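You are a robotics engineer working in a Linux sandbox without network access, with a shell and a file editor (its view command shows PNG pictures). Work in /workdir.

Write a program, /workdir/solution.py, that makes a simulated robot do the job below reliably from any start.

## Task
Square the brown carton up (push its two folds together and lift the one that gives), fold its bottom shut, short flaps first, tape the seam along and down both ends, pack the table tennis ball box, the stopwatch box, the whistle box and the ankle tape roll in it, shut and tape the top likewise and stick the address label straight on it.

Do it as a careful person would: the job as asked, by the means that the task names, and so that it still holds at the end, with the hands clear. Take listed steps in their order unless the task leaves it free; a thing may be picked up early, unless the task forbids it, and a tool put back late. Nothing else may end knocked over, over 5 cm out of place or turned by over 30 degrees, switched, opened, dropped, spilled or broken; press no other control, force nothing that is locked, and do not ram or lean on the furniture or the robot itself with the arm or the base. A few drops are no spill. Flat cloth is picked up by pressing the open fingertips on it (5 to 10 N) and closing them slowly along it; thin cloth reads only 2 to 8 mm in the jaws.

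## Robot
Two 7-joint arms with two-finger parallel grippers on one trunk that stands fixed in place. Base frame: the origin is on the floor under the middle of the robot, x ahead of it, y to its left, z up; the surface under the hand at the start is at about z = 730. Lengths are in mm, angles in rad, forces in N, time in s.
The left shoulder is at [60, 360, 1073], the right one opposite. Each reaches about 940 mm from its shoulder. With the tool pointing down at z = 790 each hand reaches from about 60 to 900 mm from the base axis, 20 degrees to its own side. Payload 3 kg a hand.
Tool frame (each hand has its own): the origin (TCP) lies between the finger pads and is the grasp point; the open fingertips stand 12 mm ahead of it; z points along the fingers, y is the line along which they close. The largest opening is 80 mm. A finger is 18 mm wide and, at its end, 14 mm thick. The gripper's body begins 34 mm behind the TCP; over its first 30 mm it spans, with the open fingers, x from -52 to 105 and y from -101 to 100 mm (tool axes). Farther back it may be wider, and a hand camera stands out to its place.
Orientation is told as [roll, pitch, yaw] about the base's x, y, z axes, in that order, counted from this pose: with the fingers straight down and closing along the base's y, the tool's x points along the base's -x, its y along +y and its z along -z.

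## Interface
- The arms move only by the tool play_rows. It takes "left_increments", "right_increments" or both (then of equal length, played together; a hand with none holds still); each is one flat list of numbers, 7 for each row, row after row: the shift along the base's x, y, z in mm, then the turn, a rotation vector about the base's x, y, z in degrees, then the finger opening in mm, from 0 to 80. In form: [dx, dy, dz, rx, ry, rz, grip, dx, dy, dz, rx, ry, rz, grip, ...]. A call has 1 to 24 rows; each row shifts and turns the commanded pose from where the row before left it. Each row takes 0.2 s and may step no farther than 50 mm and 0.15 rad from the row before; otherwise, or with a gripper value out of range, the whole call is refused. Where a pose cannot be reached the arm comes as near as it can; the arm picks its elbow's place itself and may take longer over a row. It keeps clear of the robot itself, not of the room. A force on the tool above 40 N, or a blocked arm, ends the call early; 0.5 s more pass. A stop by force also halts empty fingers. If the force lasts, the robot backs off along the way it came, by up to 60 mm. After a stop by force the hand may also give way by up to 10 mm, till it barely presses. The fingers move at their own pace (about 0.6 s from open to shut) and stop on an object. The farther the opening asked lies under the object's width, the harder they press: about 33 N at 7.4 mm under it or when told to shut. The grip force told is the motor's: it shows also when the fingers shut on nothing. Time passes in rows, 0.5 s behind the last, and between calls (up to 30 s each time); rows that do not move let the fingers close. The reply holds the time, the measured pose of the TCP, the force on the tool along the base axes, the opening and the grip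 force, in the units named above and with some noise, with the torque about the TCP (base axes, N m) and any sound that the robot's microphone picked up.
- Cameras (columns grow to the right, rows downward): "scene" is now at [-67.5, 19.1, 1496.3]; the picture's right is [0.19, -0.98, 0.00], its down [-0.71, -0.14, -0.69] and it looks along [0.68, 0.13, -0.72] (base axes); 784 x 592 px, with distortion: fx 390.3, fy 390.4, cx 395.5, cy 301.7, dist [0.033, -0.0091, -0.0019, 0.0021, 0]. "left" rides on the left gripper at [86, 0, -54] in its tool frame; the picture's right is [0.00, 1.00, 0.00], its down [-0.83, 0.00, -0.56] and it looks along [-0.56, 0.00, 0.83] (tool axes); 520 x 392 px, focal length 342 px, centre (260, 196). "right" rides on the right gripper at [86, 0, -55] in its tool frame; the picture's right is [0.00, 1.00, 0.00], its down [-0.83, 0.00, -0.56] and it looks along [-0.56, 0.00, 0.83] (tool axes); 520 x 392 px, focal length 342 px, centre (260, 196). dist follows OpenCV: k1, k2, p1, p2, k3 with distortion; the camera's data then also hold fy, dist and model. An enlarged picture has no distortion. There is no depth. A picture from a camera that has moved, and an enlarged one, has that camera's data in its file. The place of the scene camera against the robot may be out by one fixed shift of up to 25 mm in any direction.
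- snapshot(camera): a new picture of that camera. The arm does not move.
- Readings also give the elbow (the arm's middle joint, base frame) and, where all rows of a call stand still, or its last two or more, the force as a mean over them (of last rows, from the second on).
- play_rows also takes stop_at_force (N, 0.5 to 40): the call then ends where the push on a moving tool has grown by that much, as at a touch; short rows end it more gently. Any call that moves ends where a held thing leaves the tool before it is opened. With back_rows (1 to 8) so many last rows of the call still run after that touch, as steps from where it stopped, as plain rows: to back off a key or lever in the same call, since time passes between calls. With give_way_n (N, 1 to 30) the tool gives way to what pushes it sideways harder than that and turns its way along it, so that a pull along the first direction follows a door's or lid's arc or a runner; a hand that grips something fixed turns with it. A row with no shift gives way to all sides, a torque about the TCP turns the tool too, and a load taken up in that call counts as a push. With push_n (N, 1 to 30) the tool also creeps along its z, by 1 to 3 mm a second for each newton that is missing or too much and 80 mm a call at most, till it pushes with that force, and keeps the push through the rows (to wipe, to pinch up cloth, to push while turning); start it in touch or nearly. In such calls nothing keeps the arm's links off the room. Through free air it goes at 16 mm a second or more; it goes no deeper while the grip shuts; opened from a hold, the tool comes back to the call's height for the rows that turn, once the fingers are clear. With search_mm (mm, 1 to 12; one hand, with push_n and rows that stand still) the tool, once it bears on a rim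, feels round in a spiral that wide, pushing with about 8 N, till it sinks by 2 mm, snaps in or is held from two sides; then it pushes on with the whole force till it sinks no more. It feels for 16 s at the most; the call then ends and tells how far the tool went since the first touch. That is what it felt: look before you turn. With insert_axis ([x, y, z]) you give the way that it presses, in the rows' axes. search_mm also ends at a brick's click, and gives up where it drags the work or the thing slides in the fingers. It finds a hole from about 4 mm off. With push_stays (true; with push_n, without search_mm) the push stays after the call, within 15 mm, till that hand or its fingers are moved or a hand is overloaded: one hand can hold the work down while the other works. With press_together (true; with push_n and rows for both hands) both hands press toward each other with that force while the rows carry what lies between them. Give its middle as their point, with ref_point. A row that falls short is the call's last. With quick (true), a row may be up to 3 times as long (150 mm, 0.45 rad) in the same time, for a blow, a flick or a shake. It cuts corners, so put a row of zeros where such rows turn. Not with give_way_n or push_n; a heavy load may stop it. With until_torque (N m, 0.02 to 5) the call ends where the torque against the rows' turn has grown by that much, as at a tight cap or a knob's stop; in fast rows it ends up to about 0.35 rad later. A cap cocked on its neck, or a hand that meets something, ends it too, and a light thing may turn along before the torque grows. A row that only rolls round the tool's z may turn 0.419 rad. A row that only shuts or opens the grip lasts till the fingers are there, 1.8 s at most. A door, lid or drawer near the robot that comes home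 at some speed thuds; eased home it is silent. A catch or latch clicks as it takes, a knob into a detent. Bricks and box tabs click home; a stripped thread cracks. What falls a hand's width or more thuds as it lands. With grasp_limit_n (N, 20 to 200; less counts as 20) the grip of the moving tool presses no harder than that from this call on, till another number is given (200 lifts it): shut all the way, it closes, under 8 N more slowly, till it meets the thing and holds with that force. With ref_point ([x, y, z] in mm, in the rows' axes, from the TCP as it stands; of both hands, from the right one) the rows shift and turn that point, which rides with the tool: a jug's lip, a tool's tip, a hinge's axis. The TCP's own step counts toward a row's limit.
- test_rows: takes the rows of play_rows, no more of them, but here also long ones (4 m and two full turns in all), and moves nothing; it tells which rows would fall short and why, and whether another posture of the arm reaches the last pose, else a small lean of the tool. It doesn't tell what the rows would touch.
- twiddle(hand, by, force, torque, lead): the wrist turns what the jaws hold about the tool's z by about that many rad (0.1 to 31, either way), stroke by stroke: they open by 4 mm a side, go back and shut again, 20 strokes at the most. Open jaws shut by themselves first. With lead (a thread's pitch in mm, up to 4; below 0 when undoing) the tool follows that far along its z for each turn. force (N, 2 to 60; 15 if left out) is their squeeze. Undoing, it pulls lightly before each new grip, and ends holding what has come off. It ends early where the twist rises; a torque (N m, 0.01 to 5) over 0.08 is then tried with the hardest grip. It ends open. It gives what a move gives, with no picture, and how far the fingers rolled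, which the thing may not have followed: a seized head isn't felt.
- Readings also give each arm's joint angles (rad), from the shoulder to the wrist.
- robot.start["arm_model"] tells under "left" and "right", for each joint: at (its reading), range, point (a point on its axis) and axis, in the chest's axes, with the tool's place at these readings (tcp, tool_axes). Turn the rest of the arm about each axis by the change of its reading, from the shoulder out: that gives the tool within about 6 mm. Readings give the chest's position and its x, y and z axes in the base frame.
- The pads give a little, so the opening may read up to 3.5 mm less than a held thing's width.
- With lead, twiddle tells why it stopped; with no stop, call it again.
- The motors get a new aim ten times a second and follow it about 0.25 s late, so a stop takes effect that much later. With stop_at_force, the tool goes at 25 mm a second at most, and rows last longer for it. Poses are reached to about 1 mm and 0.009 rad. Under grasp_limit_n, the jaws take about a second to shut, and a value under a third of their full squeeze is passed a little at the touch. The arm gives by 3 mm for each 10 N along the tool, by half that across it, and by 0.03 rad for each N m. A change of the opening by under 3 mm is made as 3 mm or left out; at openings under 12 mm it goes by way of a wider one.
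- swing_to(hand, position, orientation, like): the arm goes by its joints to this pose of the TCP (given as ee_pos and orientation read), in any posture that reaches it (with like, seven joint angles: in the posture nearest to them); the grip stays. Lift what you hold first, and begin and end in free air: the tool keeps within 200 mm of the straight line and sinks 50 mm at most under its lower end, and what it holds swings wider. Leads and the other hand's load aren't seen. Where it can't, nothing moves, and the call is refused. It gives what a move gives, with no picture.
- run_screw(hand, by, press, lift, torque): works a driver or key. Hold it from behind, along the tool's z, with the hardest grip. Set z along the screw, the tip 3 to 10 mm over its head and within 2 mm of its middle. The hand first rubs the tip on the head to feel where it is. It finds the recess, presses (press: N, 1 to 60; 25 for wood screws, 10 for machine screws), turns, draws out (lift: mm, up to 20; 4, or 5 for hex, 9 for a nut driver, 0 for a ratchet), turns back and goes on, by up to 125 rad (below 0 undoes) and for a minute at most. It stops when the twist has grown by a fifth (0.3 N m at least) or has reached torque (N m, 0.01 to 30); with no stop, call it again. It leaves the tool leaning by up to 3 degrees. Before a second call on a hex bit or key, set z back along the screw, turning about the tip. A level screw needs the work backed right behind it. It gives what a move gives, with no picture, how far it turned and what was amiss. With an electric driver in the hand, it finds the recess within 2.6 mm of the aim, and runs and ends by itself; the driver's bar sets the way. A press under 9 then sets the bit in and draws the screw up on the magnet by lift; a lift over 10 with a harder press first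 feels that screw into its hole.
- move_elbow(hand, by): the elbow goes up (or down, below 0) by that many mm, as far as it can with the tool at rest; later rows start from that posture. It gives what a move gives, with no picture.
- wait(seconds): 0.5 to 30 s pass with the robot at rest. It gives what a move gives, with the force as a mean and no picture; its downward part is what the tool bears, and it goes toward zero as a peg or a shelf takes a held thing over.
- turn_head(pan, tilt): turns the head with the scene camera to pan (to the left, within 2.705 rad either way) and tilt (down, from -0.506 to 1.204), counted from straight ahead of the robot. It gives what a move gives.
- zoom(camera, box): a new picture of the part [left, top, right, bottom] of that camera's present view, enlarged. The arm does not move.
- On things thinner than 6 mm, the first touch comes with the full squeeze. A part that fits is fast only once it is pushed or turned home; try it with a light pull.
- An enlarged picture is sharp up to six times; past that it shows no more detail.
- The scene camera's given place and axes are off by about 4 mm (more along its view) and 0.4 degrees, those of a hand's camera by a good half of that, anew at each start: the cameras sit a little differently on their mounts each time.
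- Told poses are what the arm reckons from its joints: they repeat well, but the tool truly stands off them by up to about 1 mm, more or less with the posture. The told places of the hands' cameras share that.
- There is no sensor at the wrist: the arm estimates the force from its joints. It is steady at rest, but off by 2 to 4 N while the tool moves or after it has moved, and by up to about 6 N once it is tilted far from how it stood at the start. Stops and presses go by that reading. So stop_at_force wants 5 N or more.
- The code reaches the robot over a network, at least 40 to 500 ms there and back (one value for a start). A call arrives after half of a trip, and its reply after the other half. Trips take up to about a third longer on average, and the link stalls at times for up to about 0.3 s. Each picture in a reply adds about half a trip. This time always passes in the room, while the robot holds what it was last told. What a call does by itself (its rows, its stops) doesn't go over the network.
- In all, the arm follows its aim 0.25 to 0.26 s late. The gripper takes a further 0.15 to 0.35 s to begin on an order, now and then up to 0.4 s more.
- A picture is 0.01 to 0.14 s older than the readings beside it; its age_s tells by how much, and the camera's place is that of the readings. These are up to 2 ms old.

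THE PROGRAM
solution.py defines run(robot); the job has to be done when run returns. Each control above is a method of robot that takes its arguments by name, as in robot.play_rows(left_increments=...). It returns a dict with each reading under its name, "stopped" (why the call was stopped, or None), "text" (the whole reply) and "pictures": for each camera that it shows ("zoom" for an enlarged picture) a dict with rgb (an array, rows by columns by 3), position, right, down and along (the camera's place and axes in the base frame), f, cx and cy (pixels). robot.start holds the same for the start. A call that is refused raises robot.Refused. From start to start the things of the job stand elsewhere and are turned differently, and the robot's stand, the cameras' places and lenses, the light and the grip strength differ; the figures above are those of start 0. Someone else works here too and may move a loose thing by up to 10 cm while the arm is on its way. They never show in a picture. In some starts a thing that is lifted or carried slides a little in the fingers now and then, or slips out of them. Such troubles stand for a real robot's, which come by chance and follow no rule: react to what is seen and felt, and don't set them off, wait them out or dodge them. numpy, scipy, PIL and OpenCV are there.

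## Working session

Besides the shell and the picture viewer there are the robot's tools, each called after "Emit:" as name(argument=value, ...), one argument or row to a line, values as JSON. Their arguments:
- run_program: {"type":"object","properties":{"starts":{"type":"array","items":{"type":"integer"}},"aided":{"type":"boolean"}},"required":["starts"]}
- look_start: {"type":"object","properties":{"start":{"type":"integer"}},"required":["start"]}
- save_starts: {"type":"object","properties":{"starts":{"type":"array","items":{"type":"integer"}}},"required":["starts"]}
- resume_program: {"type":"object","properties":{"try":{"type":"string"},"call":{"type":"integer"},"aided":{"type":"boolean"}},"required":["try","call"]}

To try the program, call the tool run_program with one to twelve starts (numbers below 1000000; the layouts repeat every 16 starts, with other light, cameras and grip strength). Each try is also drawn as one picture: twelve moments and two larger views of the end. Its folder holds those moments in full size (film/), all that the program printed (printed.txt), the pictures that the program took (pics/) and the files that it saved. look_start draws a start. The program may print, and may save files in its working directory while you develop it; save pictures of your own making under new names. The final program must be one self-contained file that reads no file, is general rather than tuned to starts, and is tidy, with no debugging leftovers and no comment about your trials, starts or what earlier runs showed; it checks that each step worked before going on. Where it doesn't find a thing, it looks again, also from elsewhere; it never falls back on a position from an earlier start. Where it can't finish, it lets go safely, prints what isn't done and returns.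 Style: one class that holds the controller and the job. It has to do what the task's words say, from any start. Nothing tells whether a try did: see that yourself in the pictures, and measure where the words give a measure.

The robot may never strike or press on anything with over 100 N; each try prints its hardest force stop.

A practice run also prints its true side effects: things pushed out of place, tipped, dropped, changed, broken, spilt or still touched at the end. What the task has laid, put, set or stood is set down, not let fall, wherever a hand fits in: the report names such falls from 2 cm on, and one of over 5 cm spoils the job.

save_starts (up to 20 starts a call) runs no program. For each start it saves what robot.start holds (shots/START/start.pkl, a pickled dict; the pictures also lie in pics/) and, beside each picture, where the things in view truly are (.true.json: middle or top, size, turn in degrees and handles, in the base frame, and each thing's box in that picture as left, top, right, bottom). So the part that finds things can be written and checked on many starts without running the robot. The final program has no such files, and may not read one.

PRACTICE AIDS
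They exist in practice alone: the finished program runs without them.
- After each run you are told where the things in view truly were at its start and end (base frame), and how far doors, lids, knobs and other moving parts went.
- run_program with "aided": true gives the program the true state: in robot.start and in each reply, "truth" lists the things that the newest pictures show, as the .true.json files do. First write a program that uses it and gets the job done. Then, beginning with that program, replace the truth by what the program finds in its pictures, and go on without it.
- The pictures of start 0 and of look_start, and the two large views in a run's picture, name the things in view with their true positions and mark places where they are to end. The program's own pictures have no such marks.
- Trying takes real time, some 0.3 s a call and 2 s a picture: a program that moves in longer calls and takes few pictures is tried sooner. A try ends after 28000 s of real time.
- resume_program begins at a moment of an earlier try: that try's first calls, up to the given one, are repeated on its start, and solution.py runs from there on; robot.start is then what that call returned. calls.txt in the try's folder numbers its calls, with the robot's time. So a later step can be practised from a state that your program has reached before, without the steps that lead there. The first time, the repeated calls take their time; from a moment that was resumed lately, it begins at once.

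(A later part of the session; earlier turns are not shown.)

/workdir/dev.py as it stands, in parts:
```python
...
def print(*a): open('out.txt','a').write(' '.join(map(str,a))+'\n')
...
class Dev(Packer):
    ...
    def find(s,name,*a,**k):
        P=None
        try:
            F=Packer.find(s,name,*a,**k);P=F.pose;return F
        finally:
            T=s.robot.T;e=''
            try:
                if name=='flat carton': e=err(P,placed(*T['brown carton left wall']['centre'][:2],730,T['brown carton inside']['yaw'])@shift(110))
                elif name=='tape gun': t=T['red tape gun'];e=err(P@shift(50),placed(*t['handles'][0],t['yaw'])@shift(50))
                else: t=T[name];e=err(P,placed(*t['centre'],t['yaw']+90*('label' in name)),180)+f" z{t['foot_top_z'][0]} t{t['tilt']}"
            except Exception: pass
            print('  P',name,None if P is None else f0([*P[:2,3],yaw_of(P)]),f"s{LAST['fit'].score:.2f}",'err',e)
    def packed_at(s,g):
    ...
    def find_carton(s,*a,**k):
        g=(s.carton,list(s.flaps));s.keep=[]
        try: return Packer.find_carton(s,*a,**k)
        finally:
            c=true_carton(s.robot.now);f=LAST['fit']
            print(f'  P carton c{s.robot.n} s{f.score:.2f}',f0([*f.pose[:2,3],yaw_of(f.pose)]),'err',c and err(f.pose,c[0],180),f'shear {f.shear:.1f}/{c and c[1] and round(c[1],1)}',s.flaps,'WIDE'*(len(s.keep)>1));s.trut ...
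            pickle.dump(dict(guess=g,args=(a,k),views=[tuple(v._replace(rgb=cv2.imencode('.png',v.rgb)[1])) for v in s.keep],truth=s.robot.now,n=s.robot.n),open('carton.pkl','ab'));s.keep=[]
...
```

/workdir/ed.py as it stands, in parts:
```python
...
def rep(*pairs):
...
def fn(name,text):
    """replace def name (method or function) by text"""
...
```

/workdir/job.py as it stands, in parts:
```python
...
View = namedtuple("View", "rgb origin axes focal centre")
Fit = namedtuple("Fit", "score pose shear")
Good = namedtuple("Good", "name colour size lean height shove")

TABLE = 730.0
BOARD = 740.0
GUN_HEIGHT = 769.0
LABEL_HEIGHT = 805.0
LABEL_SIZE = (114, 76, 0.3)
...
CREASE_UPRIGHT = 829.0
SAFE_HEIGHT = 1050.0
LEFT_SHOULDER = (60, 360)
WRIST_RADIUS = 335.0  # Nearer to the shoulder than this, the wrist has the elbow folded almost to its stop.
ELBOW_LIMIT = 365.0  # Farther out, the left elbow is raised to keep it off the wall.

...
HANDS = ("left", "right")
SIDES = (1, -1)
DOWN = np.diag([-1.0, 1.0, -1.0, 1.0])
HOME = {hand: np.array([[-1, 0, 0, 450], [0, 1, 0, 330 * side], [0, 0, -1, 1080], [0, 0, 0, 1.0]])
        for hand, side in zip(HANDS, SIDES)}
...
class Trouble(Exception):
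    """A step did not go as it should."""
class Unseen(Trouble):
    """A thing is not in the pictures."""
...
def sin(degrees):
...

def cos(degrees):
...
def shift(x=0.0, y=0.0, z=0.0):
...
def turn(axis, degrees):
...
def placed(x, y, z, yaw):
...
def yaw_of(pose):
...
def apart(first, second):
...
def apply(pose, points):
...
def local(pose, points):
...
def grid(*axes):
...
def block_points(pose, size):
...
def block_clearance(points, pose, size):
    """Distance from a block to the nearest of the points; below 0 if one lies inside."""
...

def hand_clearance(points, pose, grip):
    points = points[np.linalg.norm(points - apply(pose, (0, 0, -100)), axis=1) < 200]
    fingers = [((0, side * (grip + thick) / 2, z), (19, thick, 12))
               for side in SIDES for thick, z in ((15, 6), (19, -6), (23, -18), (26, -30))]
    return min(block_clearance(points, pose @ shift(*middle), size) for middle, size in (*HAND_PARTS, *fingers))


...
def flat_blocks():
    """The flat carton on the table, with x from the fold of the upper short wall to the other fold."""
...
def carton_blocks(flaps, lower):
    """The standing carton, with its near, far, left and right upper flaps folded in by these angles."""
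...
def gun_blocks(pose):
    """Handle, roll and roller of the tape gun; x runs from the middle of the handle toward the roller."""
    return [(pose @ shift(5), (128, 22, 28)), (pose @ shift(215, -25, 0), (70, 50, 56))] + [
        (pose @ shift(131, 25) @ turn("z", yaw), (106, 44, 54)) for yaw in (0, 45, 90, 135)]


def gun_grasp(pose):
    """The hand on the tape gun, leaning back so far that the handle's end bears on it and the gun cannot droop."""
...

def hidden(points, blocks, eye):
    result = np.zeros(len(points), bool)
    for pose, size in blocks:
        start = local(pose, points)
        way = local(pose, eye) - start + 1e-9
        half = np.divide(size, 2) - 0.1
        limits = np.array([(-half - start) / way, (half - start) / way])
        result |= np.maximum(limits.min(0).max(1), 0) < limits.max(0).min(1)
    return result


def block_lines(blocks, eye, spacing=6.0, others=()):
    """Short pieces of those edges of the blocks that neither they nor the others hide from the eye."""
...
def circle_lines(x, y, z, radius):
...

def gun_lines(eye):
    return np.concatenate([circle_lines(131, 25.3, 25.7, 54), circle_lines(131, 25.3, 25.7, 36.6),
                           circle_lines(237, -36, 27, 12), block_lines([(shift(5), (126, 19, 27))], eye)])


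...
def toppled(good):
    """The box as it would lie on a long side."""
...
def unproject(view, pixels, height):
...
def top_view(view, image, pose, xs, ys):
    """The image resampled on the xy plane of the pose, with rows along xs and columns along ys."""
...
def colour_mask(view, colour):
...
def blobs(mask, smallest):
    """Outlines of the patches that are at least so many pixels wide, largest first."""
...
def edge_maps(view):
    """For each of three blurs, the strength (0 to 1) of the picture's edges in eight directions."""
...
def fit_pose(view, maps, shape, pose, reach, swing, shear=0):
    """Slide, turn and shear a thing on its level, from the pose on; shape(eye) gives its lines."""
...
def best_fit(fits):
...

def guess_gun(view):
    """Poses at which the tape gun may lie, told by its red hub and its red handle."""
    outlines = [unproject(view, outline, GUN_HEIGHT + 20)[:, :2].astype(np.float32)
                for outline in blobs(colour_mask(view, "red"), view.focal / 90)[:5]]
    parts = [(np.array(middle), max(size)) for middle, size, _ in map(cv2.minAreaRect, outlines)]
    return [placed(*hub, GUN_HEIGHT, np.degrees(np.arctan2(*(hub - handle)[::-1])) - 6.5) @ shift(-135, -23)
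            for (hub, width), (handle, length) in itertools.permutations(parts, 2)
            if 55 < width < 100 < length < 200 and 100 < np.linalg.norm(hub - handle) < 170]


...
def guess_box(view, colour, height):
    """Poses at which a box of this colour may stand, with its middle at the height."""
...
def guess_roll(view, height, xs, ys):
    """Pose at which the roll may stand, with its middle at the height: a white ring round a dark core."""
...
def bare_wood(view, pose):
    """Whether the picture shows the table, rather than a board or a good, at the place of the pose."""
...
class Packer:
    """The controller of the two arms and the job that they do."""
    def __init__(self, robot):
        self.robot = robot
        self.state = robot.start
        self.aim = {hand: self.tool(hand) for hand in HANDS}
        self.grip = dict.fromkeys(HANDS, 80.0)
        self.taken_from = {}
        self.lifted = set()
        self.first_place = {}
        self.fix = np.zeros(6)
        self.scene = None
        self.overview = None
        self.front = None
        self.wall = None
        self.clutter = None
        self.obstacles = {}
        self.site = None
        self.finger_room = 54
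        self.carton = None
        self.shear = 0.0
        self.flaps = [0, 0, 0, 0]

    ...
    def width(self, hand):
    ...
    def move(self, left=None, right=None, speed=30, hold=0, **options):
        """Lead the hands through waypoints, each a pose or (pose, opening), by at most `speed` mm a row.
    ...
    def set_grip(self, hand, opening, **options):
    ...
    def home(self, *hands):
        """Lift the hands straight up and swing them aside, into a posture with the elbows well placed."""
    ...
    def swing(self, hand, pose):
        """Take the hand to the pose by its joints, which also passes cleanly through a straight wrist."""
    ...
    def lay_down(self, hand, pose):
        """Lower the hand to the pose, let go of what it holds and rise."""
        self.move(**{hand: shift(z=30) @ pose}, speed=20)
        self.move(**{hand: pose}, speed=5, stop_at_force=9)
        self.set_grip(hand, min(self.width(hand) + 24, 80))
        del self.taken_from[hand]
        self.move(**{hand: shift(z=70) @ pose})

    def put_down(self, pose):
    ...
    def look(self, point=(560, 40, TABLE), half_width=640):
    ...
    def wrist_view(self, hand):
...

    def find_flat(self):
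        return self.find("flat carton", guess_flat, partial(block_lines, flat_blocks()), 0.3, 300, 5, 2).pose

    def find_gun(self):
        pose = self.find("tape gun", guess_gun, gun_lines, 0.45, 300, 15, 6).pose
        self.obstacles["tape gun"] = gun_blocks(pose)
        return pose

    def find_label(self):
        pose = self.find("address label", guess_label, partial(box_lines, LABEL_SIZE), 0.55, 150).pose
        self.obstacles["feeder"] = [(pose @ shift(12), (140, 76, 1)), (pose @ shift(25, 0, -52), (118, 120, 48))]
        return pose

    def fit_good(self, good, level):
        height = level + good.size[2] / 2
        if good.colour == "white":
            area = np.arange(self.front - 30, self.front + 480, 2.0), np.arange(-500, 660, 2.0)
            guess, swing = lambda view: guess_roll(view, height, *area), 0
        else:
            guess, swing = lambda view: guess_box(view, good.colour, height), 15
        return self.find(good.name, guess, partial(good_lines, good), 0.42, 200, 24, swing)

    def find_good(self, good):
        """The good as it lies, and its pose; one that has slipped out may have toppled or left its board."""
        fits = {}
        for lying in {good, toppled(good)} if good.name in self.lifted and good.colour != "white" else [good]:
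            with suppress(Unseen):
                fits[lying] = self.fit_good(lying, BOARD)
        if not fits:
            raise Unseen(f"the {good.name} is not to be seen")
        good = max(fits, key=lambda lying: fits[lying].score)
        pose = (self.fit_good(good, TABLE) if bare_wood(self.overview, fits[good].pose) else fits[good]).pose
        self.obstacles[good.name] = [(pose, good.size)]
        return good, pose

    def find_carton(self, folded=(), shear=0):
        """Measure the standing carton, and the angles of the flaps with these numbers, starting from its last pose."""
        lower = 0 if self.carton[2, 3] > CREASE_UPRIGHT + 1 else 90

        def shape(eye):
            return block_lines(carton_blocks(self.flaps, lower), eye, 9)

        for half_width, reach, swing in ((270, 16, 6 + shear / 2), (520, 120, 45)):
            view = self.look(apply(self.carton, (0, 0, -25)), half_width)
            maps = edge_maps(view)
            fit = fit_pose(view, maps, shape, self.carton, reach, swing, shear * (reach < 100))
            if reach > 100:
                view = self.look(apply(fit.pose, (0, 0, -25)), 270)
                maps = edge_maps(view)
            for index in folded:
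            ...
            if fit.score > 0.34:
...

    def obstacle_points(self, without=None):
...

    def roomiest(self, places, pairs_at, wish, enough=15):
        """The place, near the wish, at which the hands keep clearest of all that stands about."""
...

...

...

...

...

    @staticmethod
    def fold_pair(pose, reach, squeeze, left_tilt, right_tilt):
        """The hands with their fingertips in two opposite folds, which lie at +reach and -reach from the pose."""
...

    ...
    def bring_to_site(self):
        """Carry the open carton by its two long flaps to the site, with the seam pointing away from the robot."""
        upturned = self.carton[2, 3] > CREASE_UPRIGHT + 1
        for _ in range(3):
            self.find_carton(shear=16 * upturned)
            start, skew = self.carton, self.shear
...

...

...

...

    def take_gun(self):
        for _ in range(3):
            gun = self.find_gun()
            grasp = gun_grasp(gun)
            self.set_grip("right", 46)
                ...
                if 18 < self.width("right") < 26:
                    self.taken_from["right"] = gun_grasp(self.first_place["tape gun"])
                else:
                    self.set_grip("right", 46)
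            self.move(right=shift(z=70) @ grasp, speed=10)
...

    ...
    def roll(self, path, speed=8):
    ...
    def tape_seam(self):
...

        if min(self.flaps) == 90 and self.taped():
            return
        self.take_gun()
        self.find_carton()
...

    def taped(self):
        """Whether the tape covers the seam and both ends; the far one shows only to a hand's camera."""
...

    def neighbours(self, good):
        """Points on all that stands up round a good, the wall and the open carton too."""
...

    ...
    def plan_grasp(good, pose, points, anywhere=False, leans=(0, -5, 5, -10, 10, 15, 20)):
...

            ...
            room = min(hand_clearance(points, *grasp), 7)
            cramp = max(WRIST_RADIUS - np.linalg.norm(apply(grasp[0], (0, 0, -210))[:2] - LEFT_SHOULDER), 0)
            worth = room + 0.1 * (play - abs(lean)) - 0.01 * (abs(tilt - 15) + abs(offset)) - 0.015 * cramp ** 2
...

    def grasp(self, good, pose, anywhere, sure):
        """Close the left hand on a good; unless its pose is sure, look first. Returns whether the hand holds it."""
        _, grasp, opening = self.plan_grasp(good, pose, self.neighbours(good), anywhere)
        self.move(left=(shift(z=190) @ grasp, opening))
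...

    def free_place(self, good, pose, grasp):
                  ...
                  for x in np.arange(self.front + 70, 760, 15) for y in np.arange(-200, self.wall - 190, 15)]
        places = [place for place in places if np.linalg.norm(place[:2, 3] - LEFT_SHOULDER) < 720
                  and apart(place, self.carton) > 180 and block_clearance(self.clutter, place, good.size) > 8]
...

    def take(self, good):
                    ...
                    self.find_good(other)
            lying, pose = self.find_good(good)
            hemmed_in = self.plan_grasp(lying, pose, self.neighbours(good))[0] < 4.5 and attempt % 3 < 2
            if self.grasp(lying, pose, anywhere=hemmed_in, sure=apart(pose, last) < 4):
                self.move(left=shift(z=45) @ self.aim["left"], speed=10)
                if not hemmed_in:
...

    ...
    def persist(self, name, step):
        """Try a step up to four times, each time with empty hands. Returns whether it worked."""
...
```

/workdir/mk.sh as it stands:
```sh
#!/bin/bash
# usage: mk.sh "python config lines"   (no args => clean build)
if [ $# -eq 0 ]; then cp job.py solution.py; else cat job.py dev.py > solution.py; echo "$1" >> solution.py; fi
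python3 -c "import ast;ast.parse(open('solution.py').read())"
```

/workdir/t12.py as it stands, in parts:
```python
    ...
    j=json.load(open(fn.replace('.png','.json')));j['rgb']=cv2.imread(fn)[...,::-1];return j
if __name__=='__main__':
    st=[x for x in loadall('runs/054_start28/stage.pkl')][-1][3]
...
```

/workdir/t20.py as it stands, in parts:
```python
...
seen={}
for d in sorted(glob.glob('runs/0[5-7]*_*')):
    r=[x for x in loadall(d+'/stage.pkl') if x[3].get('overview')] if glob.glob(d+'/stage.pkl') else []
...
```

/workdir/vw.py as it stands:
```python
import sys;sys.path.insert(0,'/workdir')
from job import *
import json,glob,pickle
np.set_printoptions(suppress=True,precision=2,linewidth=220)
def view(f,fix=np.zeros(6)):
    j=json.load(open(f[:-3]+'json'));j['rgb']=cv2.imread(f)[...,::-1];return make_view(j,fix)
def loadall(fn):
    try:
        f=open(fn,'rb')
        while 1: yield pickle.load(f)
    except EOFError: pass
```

View /workdir/v/m.png

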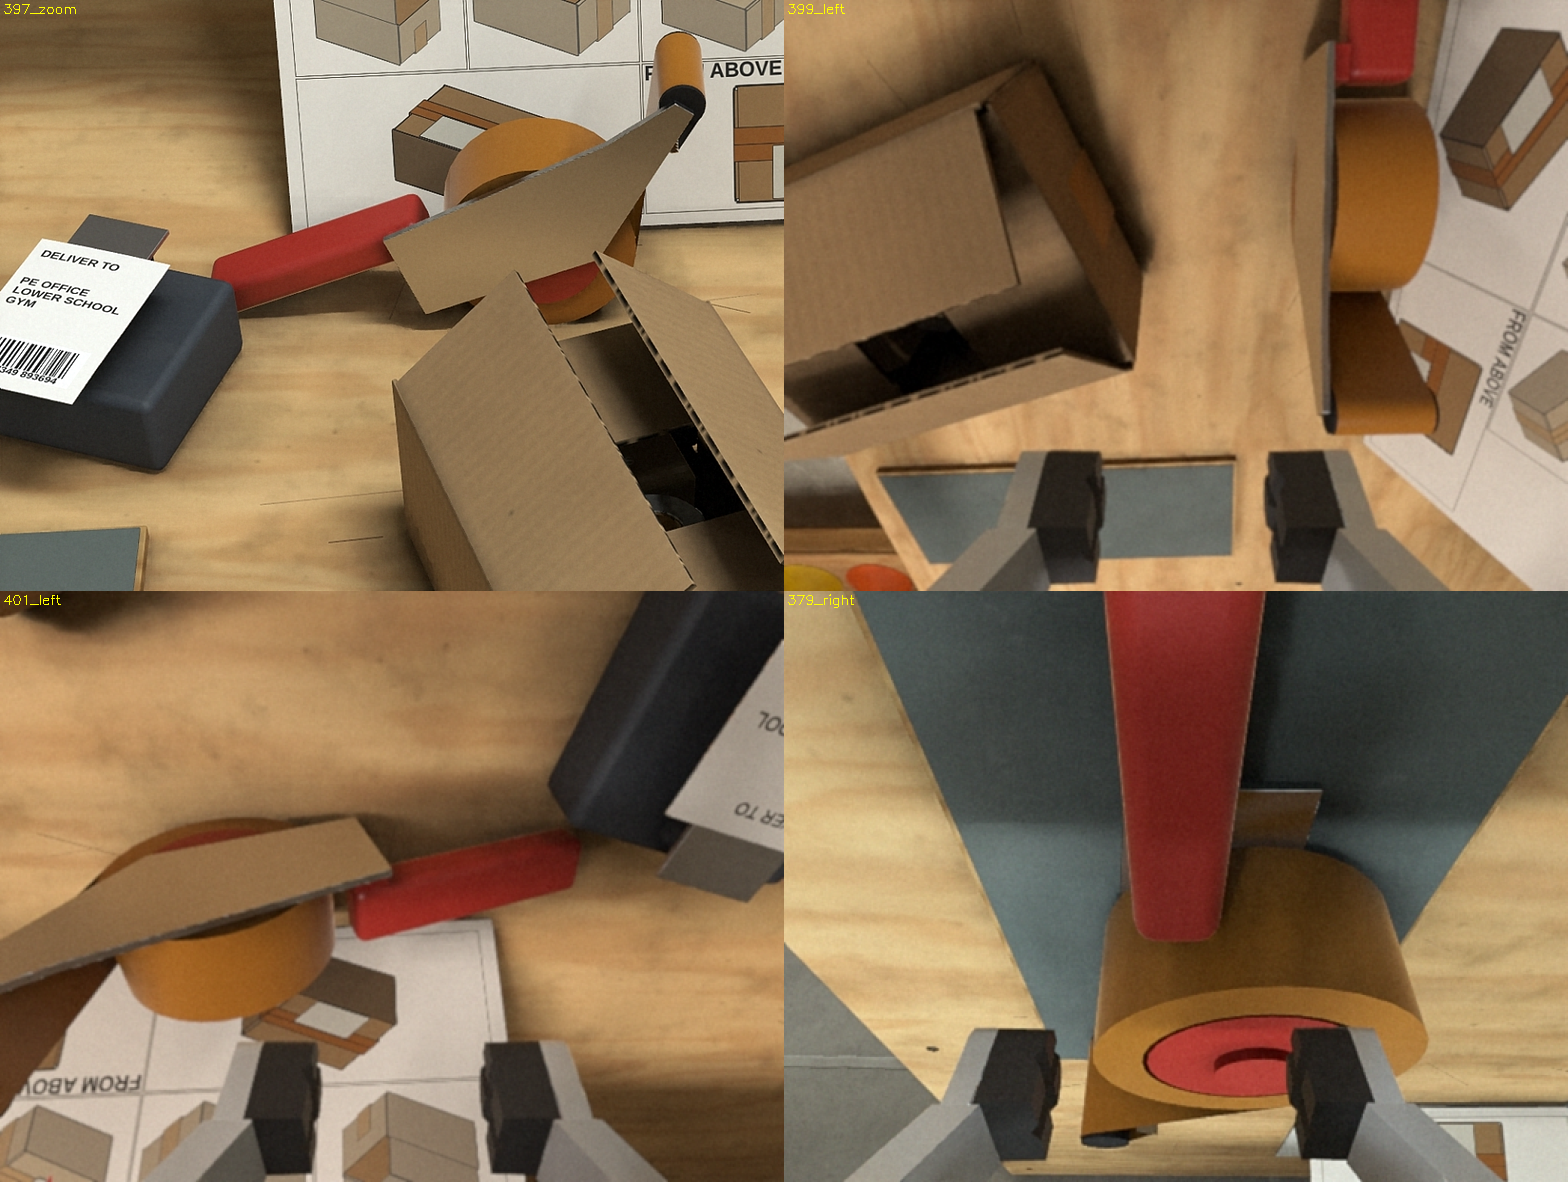

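```bash
cd /workdir && cat > t21.py <<'E'
from vw import *
st=list(loadall('runs/074_start115/stage.pkl'))[-1][3]
v=view('runs/075_start115/pics/397_zoom.png',st['fix'])
G=placed(839,154,762,-89)@turn('y',-20.5)@turn('x',-90)
xs,ys=np.arange(-80,270,.33),np.arange(-70,100,.33)
im=top_view(v,v.rgb,G@shift(z=-28),xs,ys).transpose(1,0,2).copy()
for x in range(-50,270,50): im[::8,int((x+80)/.33)]=(0,0,255);cv2.putText(im,str(x),(int((x+80)/.33),12),0,.4,(0,0,255))
for y in range(-50,100,25): im[int((y+70)/.33),::8]=(0,0,255);cv2.putText(im,str(y),(0,int((y+70)/.33)),0,.4,(0,0,255))
cv2.imwrite('v/m.png',im[...,::-1])
E
python3 t21.py
```

```text
(no output)
```

View /workdir/v/m.png

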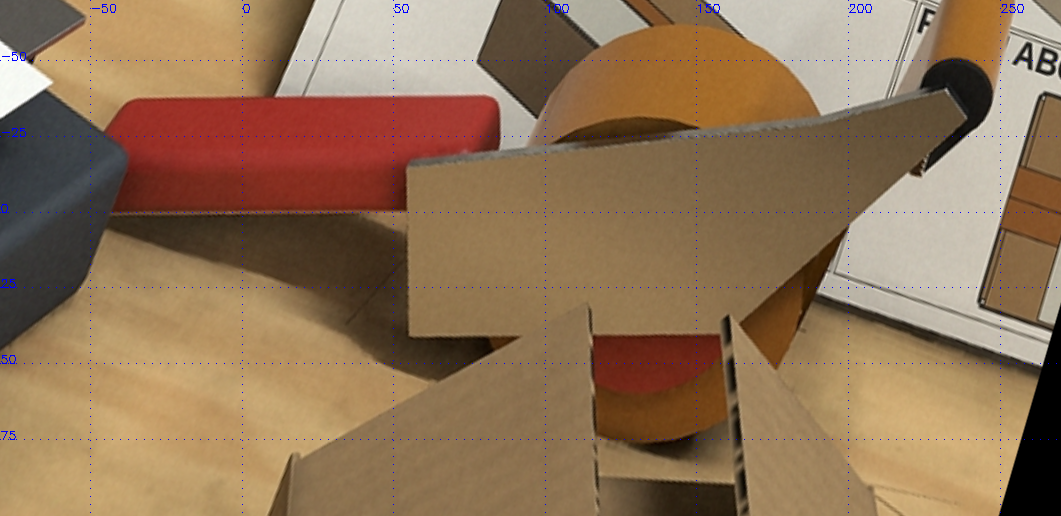

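```bash
cd /workdir && cp job.py job_074.py && grep -h "P address label" runs/0[67]*/out.txt | awk '{print $5}' | sort | head -3; grep -h "P tape gun" runs/0[67]*/out.txt | grep -v None | awk '{print $5}' | sort | head -3; python3 - <<'E'
from ed import *
rep('''Good = namedtuple("Good", "name colour size lean height shove")
''','''Good = namedtuple("Good", "name colour size lean height shove")
Rest = namedtuple("Rest", "pose grasp release")
''',
'''GUN_HEIGHT = 769.0
''','',
'''LEFT_SHOULDER = (60, 360)
WRIST_RADIUS = 335.0  # Nearer to the shoulder than this, the wrist has the elbow folded almost to its stop.
''','''SHOULDERS = {"left": (60, 360), "right": (60, -360)}
WRIST_RANGE = (335.0, 750.0)  # Nearer to the shoulder or farther from it, the wrist has the elbow almost at a stop.
''',
'''def hidden(points, blocks, eye):''','''# How the gun can lie, how it is grasped then, and from what pose over its place it falls toward lying flat.
GUN_RESTS = {"flat": Rest(shift(z=29), gun_grasp(np.eye(4)), np.eye(4)),
             "on its back": Rest(shift(z=32) @ turn("y", -20.5) @ turn("x", -90),
                                 shift(118, -8, -2) @ turn("x", 90) @ turn("y", -5) @ DOWN,
                                 shift(0, 40, 42) @ turn("x", -42)),
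             "upside down": Rest(shift(z=28) @ turn("x", 180), shift(32) @ turn("x", 180) @ turn("y", -27) @ DOWN,
                                 shift(z=85) @ turn("y", 15) @ turn("x", -90))}


def hidden(points, blocks, eye):''',
'''def hand_clearance(points, pose, grip):''','''def wrist_radius(hand, pose):
    return np.linalg.norm(apply(pose, (0, 0, -210))[:2] - SHOULDERS[hand])


def hand_clearance(points, pose, grip):''',
'''max(WRIST_RADIUS - np.linalg.norm(apply(grasp[0], (0, 0, -210))[:2] - LEFT_SHOULDER), 0)''','''max(WRIST_RANGE[0] - wrist_radius("left", grasp[0]), 0)''',
'''if np.linalg.norm(place[:2, 3] - LEFT_SHOULDER) < 720''','''if wrist_radius("left", place) < 720''',
'''        self.move(**{hand: shift(z=70) @ pose})
''','''        self.move(**{hand: pose @ shift(z=-70)}, speed=15)
''',
'let go of what it holds and rise.','let go of what it holds and draw back.')
fn('gun_lines','''
def polygon_lines(corners):
    points = np.concatenate([np.linspace(first, last, int(np.linalg.norm(last - first) / 5), endpoint=False)
                             for first, last in zip(corners, np.roll(corners, -1, 0))])
    return np.stack([points, np.roll(points, -1, 0)], 1)


def gun_lines(rest, eye):
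    """The gun's handle, with the hub and the roller or, from the other side, the plate and the rim of the roll."""
    eye = local(rest.pose, eye)
    rim = circle_lines(131, 25.3, 25.7, 54)
    if eye[2] > 0:
        lines = [rim, circle_lines(131, 25.3, 25.7, 36.6), circle_lines(237, -36, 27, 12)]
    else:
        plate = np.array([(55, 190, 233, 239, 159, 55), (-15, -30, -40, -31, 41, 41), (-28,) * 6]).T
        lines = [rim[(rim[:, 0, :2] - (131, 25.3)) @ eye[:2] > 0], polygon_lines(plate)]
    return apply(rest.pose, np.concatenate([*lines, block_lines([(shift(5), (126, 19, 27))], eye)]))
''')
fn('guess_gun','''
def guess_gun(rest, level, view):
    """Places on the level at which the tape gun may rest in this way, told by the two ends of its red handle."""
    handle = apply(rest.pose, [(-58, 0, 0), (68, 0, 0)])
    guesses = []
    for outline in blobs(colour_mask(view, "red"), view.focal / 90)[:5]:
        middle, size, angle = cv2.minAreaRect(outline)
        angle += 90 * np.argmax(size)
        half = max(size) / 2 * np.array([cos(angle), sin(angle)])
        for ends in itertools.permutations((middle - half, middle + half)):
            back, front = (unproject(view, end, level + height) for end, height in zip(ends, handle[:, 2]))
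            yaw = np.degrees(np.arctan2(*(front - back)[1::-1]))
            if 100 < np.linalg.norm(front - back) < 200:
                guesses.append(placed(*(back + front)[:2] / 2, level, yaw) @ shift(-5))
    return guesses
''')
fn('find','''
    def search_views(self):
        """Two wide pictures of the scene, then one from each hand, which also sees behind the carton."""
        yield self.look(), "scene"
        yield self.look(half_width=820), "scene"
        for hand, side in zip(HANDS, SIDES):
            self.swing(hand, shift(min(self.front + 400, 720), side * 200, SAFE_HEIGHT) @ turn("y", 14) @ DOWN)
            view = self.wrist_view(hand)
            self.home(hand)
            yield view, hand

    def find(self, name, models, least, half_width, reach=15, swing=15):
        """The way in which a thing lies, and its pose; models holds the guess and the shape for each way.

        What is spotted in a wide picture is measured in a close one.
        """
        for view, camera in self.search_views():
            maps = edge_maps(view)
            fits = {}
            for way, (guess, shape) in models.items():
                fits[way] = best_fit(fit_pose(view, maps, shape, pose, reach, swing) for pose in guess(view))
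                if fits[way].score > 0 and camera == "scene":
                    close = self.look(fits[way].pose[:3, 3], half_width)
                    fits[way] = fit_pose(close, edge_maps(close), shape, fits[way].pose, 8, min(swing, 4))
            way = max(fits, key=lambda way: fits[way].score)
            if fits[way].score > least:
                return way, fits[way].pose
        raise Unseen(f"the {name} is not to be seen")
''')
fn('find_flat','''
    def find_flat(self):
        return self.find("flat carton", {"flat": (guess_flat, partial(block_lines, flat_blocks()))}, 0.3, 300, 5, 2)[1]
''')
fn('find_gun','''
    def fit_gun(self, ways, level):
        models = {way: (partial(guess_gun, GUN_RESTS[way], level), partial(gun_lines, GUN_RESTS[way])) for way in ways}
        way, place = self.find("tape gun", models, 0.45, 300, 15, 8)
        return way, place @ GUN_RESTS[way].pose

    def find_gun(self):
        """How the gun lies, and its pose; if it has slipped out, it may have toppled or left its board."""
        way, pose = self.fit_gun(GUN_RESTS if "tape gun" in self.lifted else ["flat"], BOARD)
        if self.gun_astray(pose) and bare_wood(self.overview, pose @ shift(110)):
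            way, pose = self.fit_gun([way], TABLE)
        self.obstacles["tape gun"] = gun_blocks(pose)
        return way, pose

    def gun_astray(self, pose):
        return any(apart(pose @ shift(x), self.first_place.get("tape gun", pose) @ shift(x)) > 35 for x in (0, 200))
''')
rep('''        pose = self.find("address label", guess_label, partial(box_lines, LABEL_SIZE), 0.55, 150).pose
''','''        _, pose = self.find("address label", {"flat": (guess_label, partial(box_lines, LABEL_SIZE))}, 0.55, 150)
''')
fn('fit_good','''
    def fit_good(self, ways, level):
        def guess(good, view):
            height = level + good.size[2] / 2
            if good.colour == "white":
                return guess_roll(view, height, self.front + np.arange(-30, 480, 2.0), np.arange(-500, 660, 2.0))
            return guess_box(view, good.colour, height)

        models = {good: (partial(guess, good), partial(good_lines, good)) for good in ways}
        return self.find(ways[0].name, models, 0.42, 200, 24, 15 * (ways[0].colour != "white"))
''')
fn('find_good','''
    def find_good(self, good):
        """The good as it lies, and its pose; one that has slipped out may have toppled or left its board."""
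        may_topple = good.name in self.lifted and good.colour != "white"
        good, pose = self.fit_good([good, toppled(good)] if may_topple else [good], BOARD)
        if bare_wood(self.overview, pose):
            good, pose = self.fit_good([good], TABLE)
        self.obstacles[good.name] = [(pose, good.size)]
        return good, pose
''')
rep('''        lower = 0 if self.carton[2, 3] > CREASE_UPRIGHT + 1 else 90
''','''        lower = 0 if self.upturned() else 90
''',
'''    def find_carton(self, folded=(), shear=0):''','''    def upturned(self):
        return self.carton[2, 3] > CREASE_UPRIGHT + 1

    def find_carton(self, folded=(), shear=0):''',
'''        upturned = self.carton[2, 3] > CREASE_UPRIGHT + 1
''','','shear=16 * upturned','shear=16 * self.upturned()')
s=open('job.py').read()
a=s.index('    def neighbours(');b=s.index('    @staticmethod\n    def plan_grasp')
s=s[:a]+s[b:]
s=s.replace('self.neighbours(good)','self.neighbours(good.name)')
open('job.py','w').write(s)
rep('''    def roomiest(self''','''    def neighbours(self, name):
        """Points on all that stands up round a thing, the wall and the standing carton too."""
        wall = grid(range(200, 900, 20), [self.wall - 10], range(750, 1100, 20))
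        carton = [block_points(self.carton @ pose, size)
                  for pose, size in carton_blocks(self.flaps, 0 if self.upturned() else 90)]
        points = np.concatenate([wall, *carton, self.obstacle_points(without=name)])
        return points[points[:, 2] > BOARD]

    def roomiest(self''',
'''            lying, pose = self.find_good(good)
''','''            lying, pose = self.find_good(good)
            if block_clearance(pose[None, :3, 3], self.carton, (220, 160, 400)) < 0:
                raise Unseen(f"the {good.name} is no longer outside the carton")
''',
'''    def take_gun(self):
        for _ in range(3):
            gun = self.find_gun()
''','''    def right_gun(self):
        """The pose of the gun lying flat at its place, to which it is brought back if it has fallen."""
        for _ in range(5):
            way, gun = self.find_gun()
            if way == "flat" and not self.gun_astray(gun):
                return gun
            self.fetch_gun(GUN_RESTS[way], gun)
        raise Trouble("the fallen tape gun could not be put right")

    def fetch_gun(self, rest, gun):
        """Lay a fallen gun on its board with the right hand, or first bring it within its reach with the left."""
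        points = self.neighbours("tape gun")

        def ease(hand, pose):
            return min(hand_clearance(points, pose, 80), 10) - max(wrist_radius(hand, pose) - WRIST_RANGE[1], 0)

        def handiness(place):
            room = min(block_clearance(some, *block) for some in (points, self.clutter) for block in gun_blocks(place))
            return min(room, 10) + sum(ease(hand, place @ rest.grasp) for hand in HANDS)

        grasps = [gun @ rest.grasp @ turn("x", tilt) for tilt in (0, 10, -10, 20, -20)]
        hand, grasp = max(itertools.product(HANDS[::-1], grasps), key=lambda choice: ease(*choice))
        goal = self.first_place["tape gun"] @ rest.release
        if hand == "left":
            spots = grid(np.arange(self.front + 75, 700, 25), range(-280, -99, 20), (-40, -20, 0, 20))
            goal = max((placed(x, y, TABLE, yaw) @ rest.pose for x, y, yaw in spots), key=handiness)
            self.move(right=shift(y=-200) @ HOME["right"])
        above, over_goal = (shift(z=SAFE_HEIGHT - pose[2, 3]) @ pose for pose in (grasp, goal @ rest.grasp))
        self.set_grip(hand, 80)
        self.swing(hand, above)
        if not self.move(**{hand: grasp}, speed=10, stop_at_force=14):
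            self.set_grip(hand, 0, grasp_limit_n=200)
        if 15 < self.width(hand) < 70:
            self.taken_from[hand] = grasp
            self.move(**{hand: above}, speed=15)
            self.swing(hand, over_goal)
            self.lay_down(hand, goal @ rest.grasp)
        self.home()

    def take_gun(self):
        for _ in range(3):
            gun = self.right_gun()
''',
'''                    self.taken_from["right"] = gun_grasp(self.first_place["tape gun"])
''','''                    self.taken_from["right"] = gun_grasp(self.first_place["tape gun"])
                    self.lifted.add("tape gun")
''',
'''        if min(self.flaps) == 90 and self.taped():
            return
''','''        if min(self.flaps) == 90:
            self.right_gun()
            if self.taped():
                return
''')
s=open('dev.py').read()
s=s.replace("F=Packer.find(s,name,*a,**k);P=F.pose;return F","F=Packer.find(s,name,*a,**k);P=F[1];W=F[0] if isinstance(F[0],str) else '';return F").replace("        P=None\n","        P=W=None\n").replace("print('  P',name,None","print('  P',name,W,None")
open('dev.py','w').write(s)
E
awk 'length>120' job.py
cat > t22.py <<'E'
from vw import *
import time,re
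def test(v,close=None,level=BOARD):
    m=edge_maps(v);o=[]
    for way,r in GUN_RESTS.items():
        f=best_fit(fit_pose(v,m,partial(gun_lines,r),p,15,8) for p in guess_gun(r,level,v))
        if close and f.score>0: f=fit_pose(close,edge_maps(close),partial(gun_lines,r),f.pose,8,4)
        o.append(f)
    return o
def sh(o): return ' | '.join(f'{f.score:.2f} '+(str(np.round([*f.pose[:2,3],yaw_of(f.pose)])) if f.score else '') for f in o)
if __name__=='__main__':
    st=list(loadall('runs/074_start115/stage.pkl'))[-1][3]
    V=lambda n:view(f'runs/075_start115/pics/{n}_zoom.png',st['fix'])
    print(sh(test(V(396),level=TABLE)));print(sh(test(V(396),V(397),TABLE)))
    print(sh(test(view('runs/072_start106/pics/397_zoom.png'))))
    seen={}
    for d in sorted(glob.glob('runs/0[5-7]*_*')):
        r=[x for x in loadall(d+'/stage.pkl') if x[3].get('overview')] if glob.glob(d+'/stage.pkl') else []
        if r: seen[int(d.split('start')[1])]=r[0][3]
    for s,st in seen.items():
        o=test(View(*st['overview']));print(s,*[round(f.score,2) for f in o],o[0].score and round(apart(o[0].pose@shift(z=29),st['first_place']['tape gun']),1),end=' | ')
E
python3 t22.py
```

```text
s0.24
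s0.24
s0.25
s0.71
s0.71
s0.71
0.37 [830. 175. 117.] | 0.55 [838. 154. -89.] | 0.41 [847. 144. 119.]
0.24 [834. 169. 118.] | 0.52 [839. 154. -90.] | 0.27 [847. 149. 120.]
0.42 [809. 172. 115.] | 0.53 [812. 159. -87.] | 0.39 [850. 143. -60.]
38 0.75 0.42 0.36 1.0 | 40 0.75 0.42 0.36 0.3 | 41 0.75 0.41 0.34 0.5 | 42 0.74 0.42 0.38 0.2 | 43 0.76 0.39 0.36 0.6 | 44 0.75 0.32 0.36 0.2 | 45 0.74 0.39 0.31 0.5 | 46 0.75 0.4 0.35 0.6 | 47 0.71 0.36 0.33 0.3 | 48 0.75 0.4 0.36 0.4 | 49 0.75 0.38 0.36 0.4 | 50 0.76 0.42 0.36 0.6 | 51 0.74 0.41 0.35 0.1 | 52 0.73 0.33 0.32 0.6 | 53 0.74 0.41 0.36 0.4 | 55 0.74 0.39 0.32 0.5 | 60 0.75 0.43 0.36 0.4 | 54 0.75 0.41 0.37 0.3 | 56 0.75 0.4 0.38 0.4 | 57 0.75 0.39 0.34 0.6 | 58 0.75 0.41 0.38 0.4 | 59 0.76 0.37 0.35 0.7 | 63 0.72 0.35 0.32 0.4 | 71 0.74 0.35 0.32 0.2 | 101 0.75 0.4 0.35 0.5 | 106 0.73 0.43 0.37 0.3 | 110 0.75 0.31 0.36 0.5 | 111 0.72 0.36 0.35 0.3 | 112 0.74 0.4 0.37 0.4 | 113 0.76 0.41 0.35 0.1 | 114 0.75 0.41 0.33 0.7 | 115 0.76 0.42 0.37 0.7 | 
```

```bash
cd /workdir && cat > x2.py <<'E'
def main(s):
    s.lifted.add('tape gun');s.aim=dict(HOME);s.taken_from={}
    s.persist('gun',s.right_gun)
AT=('074_start115',346);WATCH=('fetch_gun','lay_down');FAILS=0
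E
./mk.sh "$(cat x2.py)"
```

```text
(no output)
```

Emit:
resume_program(
  try="074_start115",
  call=346,
  aided=true,
)

```text
start 115: the program ran to its end; ended at 741 s after 39 calls; force stops 0; side effects: none; picture: runs/076_start115/film.png
truly, at the start (base frame, mm): brown carton middle [573.0, 62.0, 732.0], turned -75.0 degrees; table tennis ball box middle [614.0, 326.0, 761.0], turned -86.0 degrees; brown carton inside top [530.0, 51.0, 813.0], turned -75.0 degrees; stopwatch box middle [537.0, 276.0, 755.0], turned -86.0 degrees; whistle box middle [535.0, 386.0, 754.0], turned -86.0 degrees; ankle tape roll middle [463.0, 352.0, 759.0], turned -86.0 degrees; address label middle [736.0, 272.0, 805.0], turned -108.0 degrees; brown carton back top flap middle [702.0, -69.0, 741.0], turned to 0.0 degrees (shut 90.0, open 0.0); brown carton back wall middle [614.0, -92.0, 741.0], turned to 178.0 degrees (shut 90.0, open 0.0); brown carton front top flap middle [661.0, 86.0, 732.0], turned to 0.0 degrees (shut 90.0, open 0.0); brown carton left top flap middle [650.0, 114.0, 738.0], turned to 0.0 degrees (shut 90.0, open 0.0); brown carton left wall middle [565.0, 91.0, 738.0], turned to 2.0 degrees (shut 90.0, open 0.0); brown carton back bottom flap middle [525.0, -116.0, 741.0], turned to 0.0 degrees (shut 90.0, open 0.0); brown carton front bottom flap middle [485.0, 39.0, 732.0], turned to 0.0 degrees (shut 90.0, open 0.0); brown carton left bottom flap middle [481.0, 69.0, 738.0], turned to 0.0 degrees (shut 90.0, open 0.0); gear board middle [539.0, 322.0, 735.0], turned -86.0 degrees
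truly, at the end (base frame, mm): brown carton middle [552.0, 50.0, 782.0], turned 21.0 degrees; stopwatch box middle [665.0, -10.0, 752.0], turned -69.0 degrees; ankle tape roll middle [585.0, -35.0, 780.0], turned -46.0 degrees; address label middle [736.0, 272.0, 805.0], turned -108.0 degrees; red tape gun middle [576.0, -247.0, 779.0], turned -3.0 degrees; gear board middle [539.0, 322.0, 735.0], turned -86.0 degrees; brown carton back top flap middle [599.0, -74.0, 859.0], turned to 50.4 degrees (shut 90.0, open 0.0); brown carton left top flap middle [515.0, -52.0, 831.0], turned to 87.4 degrees (shut 90.0, open 0.0); tape gun board middle [622.0, -364.0, 735.0], turned -87.0 degrees; brown carton front top flap middle [564.0, 21.0, 859.0], turned to 50.7 degrees (shut 90.0, open 0.0); brown carton left wall middle [477.0, -67.0, 782.0], turned to 90.2 degrees (shut 90.0, open 0.0); brown carton back wall middle [610.0, -103.0, 782.0], turned to 89.8 degrees (shut 90.0, open 0.0)
truly, parts that move: brown carton back top flap turns from 90 (shut) to 0 (open) degrees: 0 at the start, 0 to 50.4 on the way, 50.4 at the end; brown carton back wall turns from 90 (shut) to 0 (open) degrees: 178 at the start, 89.8 to 178 on the way, 89.8 at the end; brown carton front top flap turns from 90 (shut) to 0 (open) degrees: 0 at the start, 0 to 50.7 on the way, 50.7 at the end; brown carton left top flap turns from 90 (shut) to 0 (open) degrees: 0 at the start, 0 to 87.4 on the way, 87.4 at the end; brown carton left wall turns from 90 (shut) to 0 (open) degrees: 2 at the start, 2 to 90.2 on the way, 90.2 at the end; brown carton back bottom flap turns from 90 (shut) to 0 (open) degrees: 0 at the start, 0 to 90 on the way, 90 at the end; brown carton front bottom flap turns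 from 90 (shut) to 0 (open) degrees: 0 at the start, 0 to 0 on the way, 0 at the end; brown carton left bottom flap turns from 90 (shut) to 0 (open) degrees: 0 at the start, 0 to 89.7 on the way, 89.7 at the end
```

```bash
cd /workdir && grep -v "^  T" runs/076_start115/out.txt | cut -c1-150 | head -40; P=runs/076_start115/pics; L=($(ls $P/*.png)); python3 mont.py v/m.png 3 520 ${L[6]} ${L[8]} ${L[9]} ${L[12]} ${L[-4]} ${L[-2]}; echo ${L[@]##*/}
```

```text
== gun c347 t678.6 real1
  P tape gun on its back (826,153,-89) s0.35 err 
  P tape gun on its back (839,154,-89) s0.54 err 
    R fetch_gun:1083 c354 (450,-530,1080) e (-0.2,0.2,-0.2) F (-1,0,-0) w 20.0 ey -361 q (-0.3,-0.4,-0.1,2.4,-0.1,1.1,-0.4) 
    L fetch_gun:1085 c356 (450,330,1080) e (-0.1,0.0,-0.4) F (-0,-1,-0) w 79.9 ey 342 q (-0.1,-0.5,0.1,2.5,0.1,1.1,0.0) 
    L fetch_gun:1087 c359 (838,46,811) e (0.1,-0.1,-0.1) F (0,-0,-1) w 79.9 ey 289 q (0.1,1.1,0.3,1.2,0.0,0.4,-1.3) 
    L fetch_gun:1088 c361 (838,47,814) e (0.4,0.1,3.2) F (-1,-1,5) w 55.9 ey 290 q (0.1,1.1,0.3,1.2,0.0,0.4,-1.3) 
    L fetch_gun:1091 c363 (838,46,1047) e (-0.2,-0.2,-2.7) F (-1,0,-4) w 55.9 ey 297 q (0.1,0.8,0.3,1.2,0.1,0.7,-1.2) 
    L lay_down:639 c366 (589,-241,841) e (0.3,0.7,-0.0) F (0,-0,-6) w 55.9 ey 92 q (1.1,1.0,-0.4,1.3,-0.1,0.6,1.1) 
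    L lay_down:640 c368 (589,-242,814) e (0.2,-0.4,3.0) F (1,1,1) w 55.6 ey 88 q (1.1,1.1,-0.3,1.2,-0.1,0.6,1.1) 
    L lay_down:641 c370 (589,-242,814) e (0.1,-0.2,3.0) F (0,1,-1) w 79.7 ey 88 q (1.1,1.1,-0.3,1.2,-0.1,0.6,1.1) 
    L lay_down:643 c372 (559,-241,874) e (0.2,0.7,0.0) F (-0,1,-1) w 79.7 ey 96 q (1.2,0.9,-0.4,1.4,-0.1,0.6,1.1) 
    L home:617 c374 (559,-242,1050) e (0.0,-0.1,-0.2) F (-0,-1,-0) w 79.7 ey 131 q (1.2,0.7,-0.4,1.3,-0.2,0.9,1.0) 
  P tape gun None None s0.54 err 
  X fit_gun:744 < find_gun:749 < right_gun:1060
Could not gun: the tape gun is not to be seen
STOP
END t741.0 real73
398_zoom.png 399_zoom.png 400_zoom.png 401_zoom.png 402_zoom.png 403_zoom.png 405_zoom.png 407_zoom.png 410_zoom.png 412_zoom.png 414_zoom.png 418_zoom.png 420_zoom.png 422_zoom.png 424_zoom.png 428_zoom.png 429_zoom.png 431_left.png 434_right.png 436_zoom.png
```

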